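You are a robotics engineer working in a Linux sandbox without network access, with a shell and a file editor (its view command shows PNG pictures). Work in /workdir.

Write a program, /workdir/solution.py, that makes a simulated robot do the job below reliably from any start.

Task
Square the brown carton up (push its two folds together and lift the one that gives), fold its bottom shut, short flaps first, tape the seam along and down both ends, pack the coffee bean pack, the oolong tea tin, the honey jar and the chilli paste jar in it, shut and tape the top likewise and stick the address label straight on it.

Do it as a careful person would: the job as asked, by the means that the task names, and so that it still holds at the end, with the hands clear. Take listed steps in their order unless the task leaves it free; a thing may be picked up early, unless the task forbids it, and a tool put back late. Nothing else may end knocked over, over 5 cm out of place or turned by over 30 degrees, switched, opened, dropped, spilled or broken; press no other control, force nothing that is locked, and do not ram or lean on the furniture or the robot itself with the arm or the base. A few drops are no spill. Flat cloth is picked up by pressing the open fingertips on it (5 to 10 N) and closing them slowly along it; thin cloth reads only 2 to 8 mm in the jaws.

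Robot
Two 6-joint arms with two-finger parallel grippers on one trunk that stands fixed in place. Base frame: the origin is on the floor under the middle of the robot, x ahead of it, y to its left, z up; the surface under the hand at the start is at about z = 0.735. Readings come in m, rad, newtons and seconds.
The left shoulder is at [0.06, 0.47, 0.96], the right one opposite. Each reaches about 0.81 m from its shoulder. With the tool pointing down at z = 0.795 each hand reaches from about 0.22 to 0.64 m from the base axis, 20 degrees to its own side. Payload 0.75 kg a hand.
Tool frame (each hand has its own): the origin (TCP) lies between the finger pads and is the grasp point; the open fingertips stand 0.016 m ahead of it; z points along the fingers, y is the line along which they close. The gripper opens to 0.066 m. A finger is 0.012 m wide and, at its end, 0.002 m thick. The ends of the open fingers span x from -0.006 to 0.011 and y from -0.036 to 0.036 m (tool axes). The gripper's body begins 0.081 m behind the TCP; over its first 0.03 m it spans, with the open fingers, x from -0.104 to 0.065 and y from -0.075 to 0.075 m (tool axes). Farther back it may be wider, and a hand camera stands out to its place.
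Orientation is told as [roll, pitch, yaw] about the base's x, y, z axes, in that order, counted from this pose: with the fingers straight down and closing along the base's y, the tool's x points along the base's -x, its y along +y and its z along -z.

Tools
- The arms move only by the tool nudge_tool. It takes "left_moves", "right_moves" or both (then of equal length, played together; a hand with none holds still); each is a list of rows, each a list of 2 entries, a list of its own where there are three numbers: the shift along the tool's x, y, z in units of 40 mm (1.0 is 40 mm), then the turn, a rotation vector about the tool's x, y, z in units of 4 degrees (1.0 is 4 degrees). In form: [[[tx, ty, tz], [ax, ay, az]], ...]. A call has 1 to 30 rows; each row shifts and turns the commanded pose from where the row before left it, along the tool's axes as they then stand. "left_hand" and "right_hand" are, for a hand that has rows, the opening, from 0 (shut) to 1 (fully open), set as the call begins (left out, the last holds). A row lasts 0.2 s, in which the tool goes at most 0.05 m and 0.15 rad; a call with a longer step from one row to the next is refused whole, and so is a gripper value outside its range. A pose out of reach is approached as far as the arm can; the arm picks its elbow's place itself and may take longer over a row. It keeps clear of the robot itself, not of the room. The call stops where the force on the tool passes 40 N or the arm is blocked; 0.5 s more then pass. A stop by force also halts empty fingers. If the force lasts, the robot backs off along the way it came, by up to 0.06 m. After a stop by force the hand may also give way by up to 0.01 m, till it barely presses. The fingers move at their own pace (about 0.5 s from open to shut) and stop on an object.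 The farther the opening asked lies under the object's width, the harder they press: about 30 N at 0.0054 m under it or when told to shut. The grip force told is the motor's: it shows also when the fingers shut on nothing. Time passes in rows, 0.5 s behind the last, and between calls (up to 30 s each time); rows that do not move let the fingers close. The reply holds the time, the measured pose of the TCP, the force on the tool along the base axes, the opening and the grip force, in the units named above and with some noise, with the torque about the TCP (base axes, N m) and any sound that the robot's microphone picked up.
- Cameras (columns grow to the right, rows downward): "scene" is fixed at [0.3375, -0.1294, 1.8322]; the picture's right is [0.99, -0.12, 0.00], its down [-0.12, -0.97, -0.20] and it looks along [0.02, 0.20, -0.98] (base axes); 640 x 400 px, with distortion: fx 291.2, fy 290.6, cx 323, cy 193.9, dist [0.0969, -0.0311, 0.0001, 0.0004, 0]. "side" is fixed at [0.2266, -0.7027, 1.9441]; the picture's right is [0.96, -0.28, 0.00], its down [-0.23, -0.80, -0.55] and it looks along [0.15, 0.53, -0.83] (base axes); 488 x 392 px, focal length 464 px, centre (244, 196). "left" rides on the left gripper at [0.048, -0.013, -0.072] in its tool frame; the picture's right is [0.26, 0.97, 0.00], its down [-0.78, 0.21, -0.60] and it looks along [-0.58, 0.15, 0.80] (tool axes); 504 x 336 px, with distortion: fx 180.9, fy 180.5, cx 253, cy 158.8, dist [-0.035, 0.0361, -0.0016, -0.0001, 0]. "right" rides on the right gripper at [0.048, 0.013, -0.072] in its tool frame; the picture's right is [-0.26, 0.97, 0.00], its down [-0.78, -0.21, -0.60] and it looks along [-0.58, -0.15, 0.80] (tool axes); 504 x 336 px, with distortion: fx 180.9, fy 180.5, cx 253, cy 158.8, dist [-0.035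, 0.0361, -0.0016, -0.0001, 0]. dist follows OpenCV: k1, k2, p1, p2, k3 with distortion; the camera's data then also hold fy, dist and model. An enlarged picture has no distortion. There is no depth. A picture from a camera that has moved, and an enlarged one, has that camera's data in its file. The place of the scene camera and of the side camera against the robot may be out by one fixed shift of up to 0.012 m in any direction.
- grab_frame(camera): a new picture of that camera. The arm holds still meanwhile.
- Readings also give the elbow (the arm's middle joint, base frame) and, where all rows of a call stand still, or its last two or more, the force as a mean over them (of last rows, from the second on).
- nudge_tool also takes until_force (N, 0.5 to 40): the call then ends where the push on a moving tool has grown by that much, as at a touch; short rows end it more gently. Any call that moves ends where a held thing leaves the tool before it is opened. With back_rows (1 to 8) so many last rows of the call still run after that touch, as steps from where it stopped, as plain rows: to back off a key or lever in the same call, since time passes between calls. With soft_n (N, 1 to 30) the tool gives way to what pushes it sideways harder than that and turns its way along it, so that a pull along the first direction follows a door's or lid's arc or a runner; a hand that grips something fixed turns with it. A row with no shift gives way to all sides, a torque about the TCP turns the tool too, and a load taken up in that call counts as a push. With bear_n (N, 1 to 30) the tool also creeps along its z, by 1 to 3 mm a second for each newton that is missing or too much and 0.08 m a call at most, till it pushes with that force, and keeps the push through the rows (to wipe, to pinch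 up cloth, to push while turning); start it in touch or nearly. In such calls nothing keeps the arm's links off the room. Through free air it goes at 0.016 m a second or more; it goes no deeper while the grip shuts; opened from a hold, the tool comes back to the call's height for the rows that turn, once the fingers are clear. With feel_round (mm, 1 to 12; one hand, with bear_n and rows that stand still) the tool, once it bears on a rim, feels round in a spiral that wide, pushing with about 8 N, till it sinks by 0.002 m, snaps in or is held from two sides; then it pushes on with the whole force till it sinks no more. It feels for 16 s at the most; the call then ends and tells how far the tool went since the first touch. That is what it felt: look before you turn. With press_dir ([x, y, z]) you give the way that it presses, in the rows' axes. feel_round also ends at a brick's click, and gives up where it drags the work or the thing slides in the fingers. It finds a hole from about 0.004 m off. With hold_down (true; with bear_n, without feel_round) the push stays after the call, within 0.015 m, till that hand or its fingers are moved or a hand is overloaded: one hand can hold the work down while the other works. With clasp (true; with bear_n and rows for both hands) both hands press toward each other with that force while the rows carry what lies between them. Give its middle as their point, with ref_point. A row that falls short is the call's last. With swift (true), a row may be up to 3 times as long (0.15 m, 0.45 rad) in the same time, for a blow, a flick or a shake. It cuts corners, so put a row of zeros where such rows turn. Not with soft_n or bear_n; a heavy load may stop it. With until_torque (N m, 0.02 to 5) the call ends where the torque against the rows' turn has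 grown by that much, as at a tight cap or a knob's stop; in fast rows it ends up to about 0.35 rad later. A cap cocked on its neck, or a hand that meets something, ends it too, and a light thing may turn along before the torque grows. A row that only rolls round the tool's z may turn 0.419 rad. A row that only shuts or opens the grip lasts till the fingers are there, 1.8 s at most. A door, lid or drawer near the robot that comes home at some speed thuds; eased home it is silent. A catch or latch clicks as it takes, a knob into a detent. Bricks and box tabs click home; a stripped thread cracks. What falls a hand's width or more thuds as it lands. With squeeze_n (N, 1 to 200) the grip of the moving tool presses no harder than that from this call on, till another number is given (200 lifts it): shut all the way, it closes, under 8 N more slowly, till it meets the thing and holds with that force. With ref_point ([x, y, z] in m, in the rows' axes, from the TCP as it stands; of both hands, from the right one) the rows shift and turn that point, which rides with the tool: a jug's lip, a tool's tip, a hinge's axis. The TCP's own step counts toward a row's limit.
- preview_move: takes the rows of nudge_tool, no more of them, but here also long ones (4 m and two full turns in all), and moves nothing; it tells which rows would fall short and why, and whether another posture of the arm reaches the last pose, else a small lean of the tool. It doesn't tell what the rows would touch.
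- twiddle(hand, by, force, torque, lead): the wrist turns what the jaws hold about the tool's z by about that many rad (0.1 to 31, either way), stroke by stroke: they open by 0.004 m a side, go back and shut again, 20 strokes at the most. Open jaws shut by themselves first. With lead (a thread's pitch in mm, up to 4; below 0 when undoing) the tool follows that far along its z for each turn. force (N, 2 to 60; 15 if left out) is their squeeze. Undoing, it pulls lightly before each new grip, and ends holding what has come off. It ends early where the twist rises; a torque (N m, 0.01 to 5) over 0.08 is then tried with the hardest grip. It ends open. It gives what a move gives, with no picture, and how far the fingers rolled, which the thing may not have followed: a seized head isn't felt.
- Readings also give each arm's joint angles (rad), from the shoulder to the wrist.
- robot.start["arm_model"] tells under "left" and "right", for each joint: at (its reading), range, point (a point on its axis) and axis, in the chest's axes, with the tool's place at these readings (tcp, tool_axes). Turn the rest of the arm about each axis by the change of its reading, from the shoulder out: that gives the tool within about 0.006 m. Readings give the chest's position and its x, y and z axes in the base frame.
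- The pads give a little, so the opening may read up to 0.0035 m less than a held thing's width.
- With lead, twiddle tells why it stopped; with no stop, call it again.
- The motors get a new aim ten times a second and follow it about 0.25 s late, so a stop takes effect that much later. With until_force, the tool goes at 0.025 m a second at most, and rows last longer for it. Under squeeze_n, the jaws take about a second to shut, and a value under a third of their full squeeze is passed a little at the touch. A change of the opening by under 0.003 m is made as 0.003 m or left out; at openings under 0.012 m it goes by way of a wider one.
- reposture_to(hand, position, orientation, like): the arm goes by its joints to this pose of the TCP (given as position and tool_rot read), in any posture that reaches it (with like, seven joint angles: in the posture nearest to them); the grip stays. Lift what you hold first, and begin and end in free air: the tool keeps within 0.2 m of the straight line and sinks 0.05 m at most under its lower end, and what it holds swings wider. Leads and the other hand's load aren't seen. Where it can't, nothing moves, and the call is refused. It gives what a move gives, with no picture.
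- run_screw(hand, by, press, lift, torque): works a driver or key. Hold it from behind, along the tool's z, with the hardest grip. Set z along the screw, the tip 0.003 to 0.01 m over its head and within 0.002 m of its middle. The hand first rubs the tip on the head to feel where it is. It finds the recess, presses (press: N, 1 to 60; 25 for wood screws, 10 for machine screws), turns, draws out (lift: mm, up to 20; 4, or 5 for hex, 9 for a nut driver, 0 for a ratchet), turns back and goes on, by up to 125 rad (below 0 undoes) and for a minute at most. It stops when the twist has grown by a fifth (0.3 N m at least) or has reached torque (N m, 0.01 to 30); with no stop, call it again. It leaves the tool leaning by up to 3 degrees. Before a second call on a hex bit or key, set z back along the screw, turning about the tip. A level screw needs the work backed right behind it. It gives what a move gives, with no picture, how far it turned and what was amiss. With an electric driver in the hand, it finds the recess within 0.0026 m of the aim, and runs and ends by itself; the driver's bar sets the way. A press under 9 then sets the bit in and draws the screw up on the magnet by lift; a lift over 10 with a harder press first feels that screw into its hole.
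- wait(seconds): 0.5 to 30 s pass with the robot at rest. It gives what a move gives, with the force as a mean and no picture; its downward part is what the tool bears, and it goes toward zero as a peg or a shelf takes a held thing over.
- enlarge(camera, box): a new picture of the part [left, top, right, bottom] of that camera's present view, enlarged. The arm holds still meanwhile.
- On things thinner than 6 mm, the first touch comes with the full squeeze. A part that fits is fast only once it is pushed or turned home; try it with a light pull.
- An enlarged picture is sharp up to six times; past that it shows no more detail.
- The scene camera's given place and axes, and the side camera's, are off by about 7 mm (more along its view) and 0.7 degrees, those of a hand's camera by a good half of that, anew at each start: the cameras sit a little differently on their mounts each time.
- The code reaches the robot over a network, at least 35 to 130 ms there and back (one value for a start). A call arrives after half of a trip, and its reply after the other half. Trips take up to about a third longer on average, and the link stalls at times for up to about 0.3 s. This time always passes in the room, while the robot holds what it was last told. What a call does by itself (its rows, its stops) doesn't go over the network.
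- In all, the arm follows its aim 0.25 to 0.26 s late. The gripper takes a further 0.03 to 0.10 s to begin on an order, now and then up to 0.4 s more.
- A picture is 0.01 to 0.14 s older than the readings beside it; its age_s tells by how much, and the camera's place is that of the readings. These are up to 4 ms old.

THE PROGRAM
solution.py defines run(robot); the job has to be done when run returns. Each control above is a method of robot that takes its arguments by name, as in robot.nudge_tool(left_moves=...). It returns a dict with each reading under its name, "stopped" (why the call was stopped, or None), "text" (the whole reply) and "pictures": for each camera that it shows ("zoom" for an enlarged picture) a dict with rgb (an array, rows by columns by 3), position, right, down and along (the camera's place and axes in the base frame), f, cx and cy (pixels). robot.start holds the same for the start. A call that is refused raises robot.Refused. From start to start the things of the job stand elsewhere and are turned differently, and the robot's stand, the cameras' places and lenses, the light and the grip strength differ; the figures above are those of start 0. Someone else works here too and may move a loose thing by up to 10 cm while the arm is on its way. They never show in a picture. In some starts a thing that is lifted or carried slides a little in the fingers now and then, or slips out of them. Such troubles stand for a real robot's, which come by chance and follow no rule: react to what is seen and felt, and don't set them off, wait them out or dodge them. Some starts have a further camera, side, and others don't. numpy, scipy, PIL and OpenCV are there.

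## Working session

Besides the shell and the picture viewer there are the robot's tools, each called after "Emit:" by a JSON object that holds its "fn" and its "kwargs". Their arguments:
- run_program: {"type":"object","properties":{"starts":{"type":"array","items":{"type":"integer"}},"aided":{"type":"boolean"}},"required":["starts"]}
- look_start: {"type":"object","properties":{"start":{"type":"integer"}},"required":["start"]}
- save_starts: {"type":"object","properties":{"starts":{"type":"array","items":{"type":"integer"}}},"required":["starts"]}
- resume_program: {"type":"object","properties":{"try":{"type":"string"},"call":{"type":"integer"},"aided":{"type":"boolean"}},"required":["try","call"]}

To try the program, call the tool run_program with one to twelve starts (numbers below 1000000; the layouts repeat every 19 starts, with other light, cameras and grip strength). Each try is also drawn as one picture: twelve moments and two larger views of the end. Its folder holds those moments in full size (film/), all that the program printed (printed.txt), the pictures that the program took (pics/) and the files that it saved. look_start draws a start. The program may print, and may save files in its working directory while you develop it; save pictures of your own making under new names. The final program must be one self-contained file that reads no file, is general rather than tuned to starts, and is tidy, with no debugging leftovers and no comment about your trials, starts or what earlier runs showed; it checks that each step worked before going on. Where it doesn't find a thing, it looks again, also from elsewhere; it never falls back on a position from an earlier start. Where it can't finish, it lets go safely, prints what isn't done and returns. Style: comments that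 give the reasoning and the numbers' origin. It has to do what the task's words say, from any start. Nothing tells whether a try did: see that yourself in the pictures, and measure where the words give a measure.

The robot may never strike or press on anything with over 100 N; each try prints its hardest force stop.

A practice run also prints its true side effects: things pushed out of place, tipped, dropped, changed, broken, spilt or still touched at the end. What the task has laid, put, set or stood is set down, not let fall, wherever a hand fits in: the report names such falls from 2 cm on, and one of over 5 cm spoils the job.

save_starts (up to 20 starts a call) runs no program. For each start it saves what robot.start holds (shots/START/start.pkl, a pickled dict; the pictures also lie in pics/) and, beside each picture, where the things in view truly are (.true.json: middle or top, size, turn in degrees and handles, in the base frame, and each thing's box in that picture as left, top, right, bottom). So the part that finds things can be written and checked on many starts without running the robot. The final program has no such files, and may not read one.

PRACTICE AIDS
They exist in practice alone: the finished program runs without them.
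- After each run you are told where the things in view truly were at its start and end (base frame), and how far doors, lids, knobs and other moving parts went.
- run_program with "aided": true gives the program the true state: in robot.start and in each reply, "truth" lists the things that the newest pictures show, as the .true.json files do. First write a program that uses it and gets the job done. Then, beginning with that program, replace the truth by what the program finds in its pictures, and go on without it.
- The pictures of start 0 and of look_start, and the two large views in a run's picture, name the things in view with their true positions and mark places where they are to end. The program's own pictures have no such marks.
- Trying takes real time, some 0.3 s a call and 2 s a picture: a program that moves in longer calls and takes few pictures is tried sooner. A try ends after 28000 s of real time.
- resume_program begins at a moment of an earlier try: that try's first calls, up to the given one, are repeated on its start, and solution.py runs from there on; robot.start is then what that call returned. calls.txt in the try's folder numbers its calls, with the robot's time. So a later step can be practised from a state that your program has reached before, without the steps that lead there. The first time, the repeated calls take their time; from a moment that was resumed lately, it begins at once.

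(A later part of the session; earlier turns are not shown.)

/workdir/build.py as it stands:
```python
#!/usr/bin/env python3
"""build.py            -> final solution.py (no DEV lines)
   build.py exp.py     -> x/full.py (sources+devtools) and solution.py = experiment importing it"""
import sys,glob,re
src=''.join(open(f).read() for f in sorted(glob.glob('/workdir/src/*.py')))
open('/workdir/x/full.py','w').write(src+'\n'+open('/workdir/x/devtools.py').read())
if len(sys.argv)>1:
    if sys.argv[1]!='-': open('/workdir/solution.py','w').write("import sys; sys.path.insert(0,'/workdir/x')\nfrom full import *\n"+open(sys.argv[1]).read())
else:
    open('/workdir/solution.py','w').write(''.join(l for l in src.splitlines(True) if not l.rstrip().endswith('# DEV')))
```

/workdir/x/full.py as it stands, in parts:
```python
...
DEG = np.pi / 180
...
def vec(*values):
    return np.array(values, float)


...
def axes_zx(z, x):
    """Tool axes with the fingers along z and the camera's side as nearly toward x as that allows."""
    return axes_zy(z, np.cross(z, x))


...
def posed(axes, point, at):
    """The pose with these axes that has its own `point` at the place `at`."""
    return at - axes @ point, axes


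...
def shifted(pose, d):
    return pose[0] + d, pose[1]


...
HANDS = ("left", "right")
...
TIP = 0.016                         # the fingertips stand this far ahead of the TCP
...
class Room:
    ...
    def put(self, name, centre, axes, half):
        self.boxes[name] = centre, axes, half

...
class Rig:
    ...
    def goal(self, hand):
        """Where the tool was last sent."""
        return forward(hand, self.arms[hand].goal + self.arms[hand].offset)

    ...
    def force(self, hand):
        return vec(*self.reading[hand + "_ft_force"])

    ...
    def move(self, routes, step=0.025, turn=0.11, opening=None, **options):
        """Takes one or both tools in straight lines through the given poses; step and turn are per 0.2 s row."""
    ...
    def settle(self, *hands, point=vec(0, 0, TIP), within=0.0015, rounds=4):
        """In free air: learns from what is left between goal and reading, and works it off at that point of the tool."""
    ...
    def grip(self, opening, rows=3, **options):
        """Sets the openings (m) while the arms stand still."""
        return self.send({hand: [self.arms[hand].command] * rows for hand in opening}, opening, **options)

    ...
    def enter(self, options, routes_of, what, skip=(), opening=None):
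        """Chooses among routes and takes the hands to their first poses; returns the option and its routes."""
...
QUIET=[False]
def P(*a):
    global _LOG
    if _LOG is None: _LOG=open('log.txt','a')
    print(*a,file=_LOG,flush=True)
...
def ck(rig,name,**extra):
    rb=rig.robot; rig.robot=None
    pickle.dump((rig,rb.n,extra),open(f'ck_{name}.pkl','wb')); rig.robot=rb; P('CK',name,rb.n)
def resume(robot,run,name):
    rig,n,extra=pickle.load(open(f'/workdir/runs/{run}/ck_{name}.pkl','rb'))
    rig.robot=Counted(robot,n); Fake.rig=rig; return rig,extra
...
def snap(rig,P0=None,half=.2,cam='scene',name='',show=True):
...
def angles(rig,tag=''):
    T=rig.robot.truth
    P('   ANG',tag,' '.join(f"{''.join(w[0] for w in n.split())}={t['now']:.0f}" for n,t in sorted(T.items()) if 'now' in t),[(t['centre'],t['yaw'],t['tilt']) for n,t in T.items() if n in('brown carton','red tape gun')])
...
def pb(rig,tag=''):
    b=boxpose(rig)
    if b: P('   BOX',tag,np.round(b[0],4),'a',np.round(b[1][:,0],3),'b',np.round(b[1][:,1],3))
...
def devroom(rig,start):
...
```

```bash
cd /workdir && C=330 N=24 ./L 2 500 | sed 's/array//g'
```

```text
/workdir/runs/037_start7
#60 t=86.7 l [0.45  0.162 0.971] e[2 1 0] r[0.2 0.1 0.1] F[-3.9  3.8 -1.5] w0.0022 28.2 q[ 0.77  0.33  1.46 -0.25  1.14  0.86]
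#60 t=86.7 r [ 0.45  -0.062  0.971] e[ 1 -1 -1] r[ 0.   0.1 -0.2] F[-1.5 -3.3 -2.2] w0.0022 28.3 q[ 0.92  0.61  1.02 -0.34  1.38  0.92]
#61 t=87.7 l [0.45  0.162 0.971] e[ 0  1 -3] r[-0.2 -0.   0.2] F[ 3.9 -2.5 -0.6] w0.0022 28.1 q[ 0.77  0.32  1.48 -0.25  1.12  0.87]
#62 t=88.7 l [0.45  0.162 0.971] e[ 0  1 -2] r[-0.  -0.1  0.2] F[-3.1  3.7 -1.2] w0.0022 27.7 q[ 0.77  0.32  1.48 -0.25  1.13  0.87]
#63 t=89.6 l [0.45  0.162 0.971] e[1 0 3] r[ 0.  -0.2 -0. ] F[-2.9  5.2 -2.1] w0.0022 28.4 q[ 0.77  0.32  1.46 -0.25  1.14  0.86]
#64 t=90.8 l [0.45  0.162 0.959] e[1 0 2] r[ 0.4 -0.3 -0.2] F[0.9 0.  2.3] w0.0022 28.1 q[ 0.77  0.33  1.49 -0.26  1.11  0.87]
#64 t=90.8 r [ 0.45  -0.062  0.959] e[ 2 -1  0] r[ 0.1 -0.2 -0.4] F[1.9 1.6 5.6] w0.0022 27.2 q[ 0.92  0.61  1.05 -0.35  1.34  0.94]
   BOX there [0.44   0.046  0.8626] a [ 0.003 -1.    -0.009] b [ 0.004  0.009 -1.   ]
   ANG s00_ bbf=1 bw=92 fbf=1 lbf=-0 ltf=0 lw=88 rbf=0 rtf=0 rw=88 [([0.363, 0.047, 0.862], -89.0, 90)]
CK there 65
#66 t=92.7 l [0.45  0.187 0.951] e[-2 -1  2] r[ 0.4 -0.2 -0.5] F[ 4.4 -3.9 -0.7] w0.0026 28.0 q[0.54 0.14 1.88 0.45 0.61 0.33]
#66 t=92.7 r [ 0.45  -0.087  0.951] e[0 1 1] r[-0.3 -0.5  0.6] F[ 3.6  4.1 -0.2] w0.0026 27.8 q[0.75 0.33 1.62 0.15 0.66 0.65]
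   ANG -30 bbf=1 bw=91 fbf=1 lbf=-27 ltf=0 lw=89 rbf=-27 rtf=0 rw=89 [([0.361, 0.047, 0.862], -89.0, 90)]
[ 4.4 -3.9 -0.7] [ 3.6  4.1 -0.2]
#67 t=94.3 l [0.45  0.203 0.936] e[1 0 3] r[ 0.6 -0.8 -0.4] F[-1.  -0.2  3.9] w0.0026 27.8 q[ 0.34  0.18  2.1   1.54  0.68 -0.7 ]
#67 t=94.3 r [ 0.45  -0.103  0.936] e[0 1 4] r[-0.3 -0.9  0.6] F[ 0.1 -0.1  4.8] w0.0026 27.7 q[ 0.6   0.31  1.92  1.51  0.53 -0.61]
   ANG -55 bbf=1 bw=90 fbf=1 lbf=-52 ltf=0 lw=90 rbf=-52 rtf=0 rw=90 [([0.362, 0.047, 0.861], -90.0, 90)]
[-1.  -0.2  3.9] [ 0.1 -0.1  4.8]
#68 t=95.7 l [0.45  0.191 0.949] e[0 1 3] r[-0.2 -0.3  0.1] F[-1.   0.6 -2.8] w0.0022 27.6 q[0.49 0.13 1.94 0.68 0.57 0.12]
#68 t=95.7 r [ 0.45  -0.091  0.949] e[1 0 2] r[0.2 0.  0.1] F[-2.9 -4.4  1.3] w0.0026 28.1 q[0.71 0.31 1.7  0.35 0.58 0.49]
#69 t=97.3 l [0.45  0.191 0.949] e[ 0 -1  5] r[ 0.1 -0.5 -0.1] F[ 0.6  0.  -1.1] w0.0599 0.0 q[0.5  0.13 1.93 0.67 0.57 0.13]
#69 t=97.3 r [ 0.45  -0.091  0.949] e[0 2 1] r[-0.2 -0.1  0.4] F[-0.6 -1.2  0.8] w0.0599 0.2 q[0.72 0.31 1.69 0.34 0.58 0.5 ]
   ANG open bbf=1 bw=91 fbf=1 lbf=-23 ltf=0 lw=89 rbf=-24 rtf=0 rw=89 [([0.362, 0.048, 0.861], -90.0, 90)]
   ANG s01_ bbf=1 bw=91 fbf=1 lbf=-23 ltf=0 lw=89 rbf=-24 rtf=0 rw=89 [([0.362, 0.048, 0.861], -90.0, 90)]
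```

```bash
cd /workdir && head -34 runs/037_start7/log.txt | cut -c1-260 | sed 's/ r\[[^]]*\]//; s/ w0[^q]*/ /'; cat runs/036_start7/calls.txt | tail -9 | tr '\n' ';'
```

```text
   CHOICE pinch 0.88 0
#43 t=54.9 l [0.374 0.315 0.986] e[1 0 2] F[ 0.7 -0.5 -1.3] q[ 0.09 -0.06  2.05  0.78  1.23 -1.8 ]
#43 t=54.9 r [ 0.395 -0.134  1.02 ] e[ 0 -3 -2] F[3.1 4.1 0.1] q[ 0.93  0.18  1.54 -0.4   1.2   0.98]
#44 t=58.8 l [0.242 0.122 0.867] e[-2  1 -4] F[0.8 0.6 0.2] q[ 1.57  0.44  2.11 -1.25  1.21  2.49]
#45 t=60.8 r [ 0.246 -0.102  0.867] e[ 0 -5 -5] F[ 0.5 -3.   1.1] q[ 1.56  0.47  2.07 -1.37  1.22  2.43]
#46 t=61.7 l [0.242 0.122 0.867] e[1 1 0] F[ 0.2 -0.8 -2.7] q[ 1.56  0.44  2.1  -1.27  1.22  2.51]
#46 t=61.7 r [ 0.246 -0.102  0.867] e[-1 -4 -4] F[-1.2 -2.2  1.1] q[ 1.57  0.47  2.07 -1.37  1.23  2.43]
#47 t=62.7 r [ 0.246 -0.102  0.867] e[1 2 1] F[ 0.1 -2.1 -0.3] q[ 1.56  0.47  2.04 -1.37  1.24  2.42]
#48 t=63.6 r [ 0.246 -0.102  0.867] e[ 0 -1  0] F[-0.1  1.2  0.4] q[ 1.56  0.47  2.05 -1.37  1.24  2.43]
   BOX entered [0.4042 0.0103 0.813 ] a [ 0.019 -0.999 -0.033] b [ 1.     0.019 -0.   ]
#49 t=65.4 l [0.305 0.123 0.836] e[ 0 -1  2] F[-1.   2.5  0.9] q[ 1.39  0.53  2.08 -1.44  1.11  2.56]
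#49 t=65.4 r [ 0.308 -0.1    0.836] e[0 2 2] F[-0.9 -3.   1.5] q[ 1.4   0.57  2.   -1.52  1.14  2.46]
#50 t=66.4 l [0.305 0.123 0.836] e[ 0 -1  1] F[-0.7  1.7  1.4] q[ 1.39  0.54  2.08 -1.44  1.11  2.56]
#50 t=66.4 r [ 0.308 -0.1    0.836] e[1 0 0] F[0.6 1.  0.9] q[ 1.4   0.58  2.01 -1.53  1.14  2.48]
#51 t=67.8 l [0.305 0.123 0.836] e[0 0 0] F[-0.8  3.4  4.1] q[ 1.39  0.54  2.08 -1.44  1.11  2.56]
#51 t=67.8 r [ 0.308 -0.1    0.836] e[ 1 -1 -1] F[0.5 0.6 1.4] q[ 1.39  0.57  2.01 -1.54  1.13  2.48]
   BOX pinched [0.4049 0.011  0.8141] a [ 0.02  -1.    -0.007] b [1.    0.02  0.014]
#52 t=73.9 l [0.34  0.125 0.974] e[-2  0 -2] F[-4.4  2.4 -2.1] q[0.76 0.54 1.15 0.34 1.82 0.8 ]
#52 t=73.9 r [ 0.344 -0.098  0.974] e[ 0 -1 -1] F[-3.7 -2.3 -1.9] q[0.8  0.65 0.97 0.27 1.94 0.78]
   BOX air [0.3083 0.01   0.8631] a [ 0.016 -1.    -0.008] b [ 0.011  0.008 -1.   ]
#53 t=75.3 l [0.34  0.125 0.959] e[-1  2 10] F[ 3.9 -1.1 21.7] q[0.75 0.54 1.17 0.35 1.8  0.78]
#53 t=75.3 r [ 0.344 -0.098  0.959] e[ 1 -1 13] F[ 1.3  0.6 21.4] q[0.79 0.64 0.99 0.28 1.91 0.76]
   BOX down [0.3076 0.0108 0.8612] a [ 0.013 -1.    -0.   ] b [ 0.  0. -1.]
#54 t=77.5 l [0.34  0.125 0.959] e[-1  2 10] F[-0.3  0.2  0.2] q[0.75 0.54 1.17 0.35 1.8  0.78]
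#54 t=77.5 r [ 0.344 -0.098  0.959] e[ 2 -2 -1] F[1.2 0.  2. ] q[0.79 0.66 1.01 0.27 1.89 0.76]
#55 t=79.2 l [0.318 0.125 0.959] e[-1  1 -1] F[ 3.2 -3.3  0.6] q[0.94 0.28 1.54 0.02 1.36 0.96]
#55 t=79.2 r [ 0.322 -0.099  0.959] e[-1  0  0] F[2.8 5.1 0.7] q[ 0.97  0.36  1.42 -0.06  1.44  0.91]
#56 t=80.5 l [0.318 0.125 0.959] e[-2  0  0] F[ 2.5 -3.7  0.2] q[ 1.08  0.18  1.73 -0.32  1.14  1.23]
#56 t=80.5 r [ 0.322 -0.099  0.959] e[ 0 -1 -1] F[ 2.   5.6 -0.1] q[ 1.1   0.25  1.63 -0.39  1.19  1.15]
#57 t=81.6 l [0.318 0.125 0.959] e[0 1 0] F[ 1.2 -3.7 -0.2] q[ 1.08  0.18  1.73 -0.33  1.13  1.23]
   BOX regrip [0.3078 0.0108 0.8612] a [ 0.013 -1.    -0.   ] b [-0.001  0.    -1.   ]
   ANG  bbf=1 bw=90 fbf=1 lbf=-0 ltf=0 lw=90 rbf=-1 rtf=0 rw=90 [([0.231, 0.01, 0.861], -89.0, 90)]
#58 t=83.0 l [0.318 0.125 0.959] e[0 1 0] F[ 1.9 -4.4 -0.1] q[ 1.08  0.17  1.73 -0.33  1.13  1.24]
#58 t=83.0 r [ 0.322 -0.099  0.959] e[-1 -1 -1] F[ 1.4  3.7 -0.1] q[ 1.1   0.25  1.64 -0.4   1.18  1.17]
42 53.9 s enlarge;43 54.9 s nudge_tool;44 58.8 s reposture_to;45 60.7 s nudge_tool;46 61.7 s nudge_tool;47 62.7 s nudge_tool;48 63.8 s nudge_tool;49 65.2 s nudge_tool;50 71.4 s nudge_tool;
```

```bash
cd /workdir && cp e1.py x/e_t1.py
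cat > e1.py <<'E'
import full
SIDES=(('left',-1),('right',1))
def run(robot):
    rig,ex=resume(robot,'037_start7','there'); QUIET[0]=True; devroom(rig,7)
    E=vec(.439,.047,.862); e1=-Y
    rig.grip({h:.02 for h in HANDS}); rig.move({h:shifted(rig.goal(h),Z*.06) for h in HANDS})
    rig.room.put('carton',E,np.eye(3),vec(.08,.115,.127))
    def push(s,a,r=.055,al=60):
        hinge=E+e1*s*.11+Z*.046; u=Z*np.cos(a*DEG)-e1*s*np.sin(a*DEG); n=Z*np.sin(a*DEG)+e1*s*np.cos(a*DEG)
        z=-s*e1*np.cos(al*DEG)-Z*np.sin(al*DEG)
        return posed(axes_zx(z,-(s*e1-Z)),vec(0,0,TIP),hinge+u*r+n*.007)
    def both(*w): return {h:[push(s,*k) for k in w] for h,s in SIDES}
    rig.enter([0],lambda o:both((-25,.06,45),(90,.055,55),(137,.04,78)),'fold',skip=('carton',),opening=0); rig.settle(*HANDS)
    def show(t): angles(rig,t); P('      ',rig.force('left'),rig.force('right'))
    rig.move(both((0,.055,45),(30,.055,45),(60,.055,50),(90,.055,55)),step=.008); show(90)
    rig.move(both((60,.055,50),(30,.055,45)),step=.008); snap(rig,E,cam='side')
    rig.move(both((60,.055,50),(90,.055,60),(110,.05,70)),step=.008); show(110)
    rig.move(both((125,.045,75)),step=.006); show(125); rig.move(both((137,.04,78)),step=.006); show(137); snap(rig,E,cam='side')
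    rig.move(both((110,.05,70),(90,.055,60),(50,.06,50)),step=.008); snap(rig,E,cam='side'); pb(rig); ck(rig,'short')
E
./build.py e1.py && ./dry 7; grep CHOICE /tmp/dry/log.txt
```

```text
dry ok, rows 57
   CHOICE fold 1.0 0
```

Emit:
{"fn": "resume_program", "kwargs": {"try": "037_start7", "call": 65, "aided": true}}

```text
start 7: the program ran to its end; ended at 117 s after 19 calls; force stops 0; side effects: none; picture: runs/038_start7/film.png
truly, at the start (base frame, m): brown carton middle [0.361, 0.13, 0.737], turned -91.0 degrees; coffee bean pack middle [0.369, 0.528, 0.779], turned -28.0 degrees; brown carton inside top [0.316, 0.131, 0.813], turned -91.0 degrees; oolong tea tin middle [0.449, 0.486, 0.776], turned -28.0 degrees; honey jar middle [0.327, 0.449, 0.771], turned -28.0 degrees; chilli paste jar middle [0.406, 0.406, 0.765], turned -28.0 degrees; address label middle [0.394, -0.356, 0.81], turned -90.0 degrees; label feeder middle [0.42, -0.356, 0.772], turned -90.0 degrees; red tape gun middle [0.419, -0.195, 0.764], turned 4.0 degrees; flat produce tray middle [0.388, 0.467, 0.742], turned -28.0 degrees; brown carton left bottom flap middle [0.276, 0.166, 0.743], turned to 0.0 degrees (shut 90.0, open 0.0); brown carton left wall middle [0.361, 0.165, 0.743], turned to 2.0 degrees (shut 90.0, open 0.0); brown carton front bottom flap middle [0.272, 0.131, 0.737], turned to 0.0 degrees (shut 90.0, open 0.0)
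truly, at the end (base frame, m): brown carton middle [0.364, 0.044, 0.861], turned -89.0 degrees; coffee bean pack middle [0.369, 0.528, 0.779], turned -28.0 degrees; brown carton inside top [0.441, 0.046, 0.906], turned -89.0 degrees; oolong tea tin middle [0.449, 0.486, 0.776], turned -28.0 degrees; honey jar middle [0.327, 0.449, 0.771], turned -28.0 degrees; chilli paste jar middle [0.406, 0.406, 0.765], turned -28.0 degrees; address label middle [0.394, -0.356, 0.81], turned -90.0 degrees; brown carton right bottom flap middle [0.444, -0.039, 0.932], turned to 52.1 degrees (shut 90.0, open 0.0); brown carton left bottom flap middle [0.438, 0.125, 0.932], turned to 50.9 degrees (shut 90.0, open 0.0); brown carton front bottom flap middle [0.364, 0.044, 0.95], turned to 0.6 degrees (shut 90.0, open 0.0); brown carton right wall middle [0.443, -0.069, 0.861], turned to 87.4 degrees (shut 90.0, open 0.0); brown carton left wall middle [0.438, 0.154, 0.861], turned to 87.4 degrees (shut 90.0, open 0.0); brown carton back bottom flap middle [0.517, 0.041, 0.95], turned to 0.4 degrees (shut 90.0, open 0.0); brown carton back wall middle [0.518, 0.041, 0.861], turned to 92.6 degrees (shut 90.0, open 0.0); brown carton right top flap middle [0.443, -0.069, 0.777], turned to 0.2 degrees (shut 90.0, open 0.0); brown carton left top flap middle [0.438, 0.154, 0.777], turned to 0.0 degrees (shut 90.0, open 0.0)
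truly, parts that move: brown carton left bottom flap turns from 90 (shut) to 0 (open) degrees: 0 at the start, -0.6 to 95.7 on the way, 50.9 at the end; brown carton left wall turns from 90 (shut) to 0 (open) degrees: 2 at the start, 2 to 89.5 on the way, 87.4 at the end; brown carton front bottom flap turns from 90 (shut) to 0 (open) degrees: 0 at the start, 0 to 0.8 on the way, 0.6 at the end; brown carton back wall turns from 90 (shut) to 0 (open) degrees: 96.2 at the start, 90.5 to 98.1 on the way, 92.6 at the end; brown carton back bottom flap turns from 90 (shut) to 0 (open) degrees: 0 at the start, 0 to 1.2 on the way, 0.4 at the end; brown carton right wall turns from 90 (shut) to 0 (open) degrees: 83.8 at the start, 81.9 to 89.5 on the way, 87.4 at the end; brown carton right bottom flap turns from 90 (shut) to 0 (open) degrees: -0 at the start, -1.1 to 98 on the way, 52.1 at the end; brown carton back top flap turns from 90 (shut) to 0 (open) degrees: 0 at the start, 0 to 0.1 on the way, 0.1 at the end
```

```bash
cd /workdir && C=130 N=24 ./L 3 500 | sed 's/array//g'
```

```text
/workdir/runs/038_start7
   CHOICE fold 1.0 0
   ANG 90 bbf=1 bw=92 fbf=1 lbf=81 ltf=0 lw=88 rbf=82 rtf=0 rw=88 [([0.363, 0.044, 0.861], -89.0, 90)]
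       [-3.6  5.3  2.8] [-2.6 -5.3  2.4]
   ANG s00_ bbf=1 bw=92 fbf=1 lbf=40 ltf=0 lw=88 rbf=40 rtf=0 rw=88 [([0.362, 0.044, 0.861], -89.0, 90)]
   ANG 110 bbf=0 bw=92 fbf=0 lbf=89 ltf=0 lw=88 rbf=91 rtf=0 rw=88 [([0.365, 0.044, 0.861], -89.0, 90)]
       [-3.1  8.3 13. ] [-3.6 -9.2  9. ]
   ANG 125 bbf=0 bw=92 fbf=0 lbf=93 ltf=0 lw=88 rbf=95 rtf=0 rw=88 [([0.365, 0.044, 0.861], -89.0, 90)]
       [-2.2  6.5 15. ] [-0.9 -6.2 15.8]
   ANG 137 bbf=0 bw=92 fbf=0 lbf=96 ltf=0 lw=88 rbf=98 rtf=0 rw=88 [([0.363, 0.044, 0.861], -89.0, 90)]
       [-2.9  4.1 20.1] [-0.4 -2.3 15.8]
   ANG s01_ bbf=0 bw=92 fbf=0 lbf=96 ltf=0 lw=88 rbf=98 rtf=0 rw=88 [([0.363, 0.044, 0.861], -89.0, 90)]
   ANG s02_ bbf=0 bw=93 fbf=1 lbf=51 ltf=0 lw=87 rbf=52 rtf=0 rw=87 [([0.364, 0.044, 0.861], -89.0, 90)]
   BOX  [0.4407 0.0425 0.8612] a [ 0.012 -1.     0.   ] b [-0.001 -0.    -1.   ]
CK short 84
```

View /workdir/v/m.png

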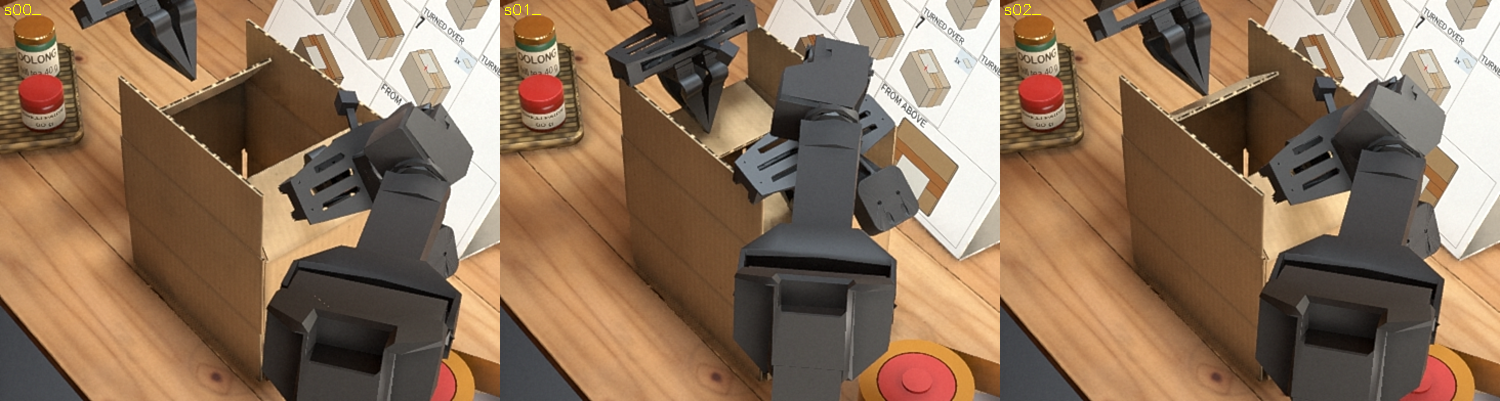

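```bash
cd /workdir && ls && ls x src runs | head -120
```

```text
L
build.py
dry
e1.py
mont.py
pics
runs
shots
solution.py
src
start0
v
x
runs:
002_start7
003_start7
004_start7
005_start7
006_start0
006_start16
006_start7
007_start16
008_start7
009_start7
010_start7
011_start7
012_start7
013_start7
014_start7
015_start7
016_start7
017_start0
017_start7
018_start7
019_start7
020_start7
021_start7
022_start7
023_start7
024_start7
025_start7
026_start7
027_start7
028_start7
029_start7
030_start7
031_start7
032_start7
033_start7
034_start7
035_start7
036_start7
037_start7
038_start7

src:
a_math.py
b_rig.py

x:
__pycache__
cal1.py
cal2.py
cal3.py
cal4.py
dev.py
devtools.py
e_clasp.py
e_gun.py
e_overbend.py
e_square.py
e_square2.py
e_stand.py
e_t1.py
fr.py
fr2.py
fr3.py
full.py
lib0.py
loc0.pkl
loc16.pkl
loc7.pkl
off0.pkl
off16.pkl
off7.pkl
plot.py
rect.py
```

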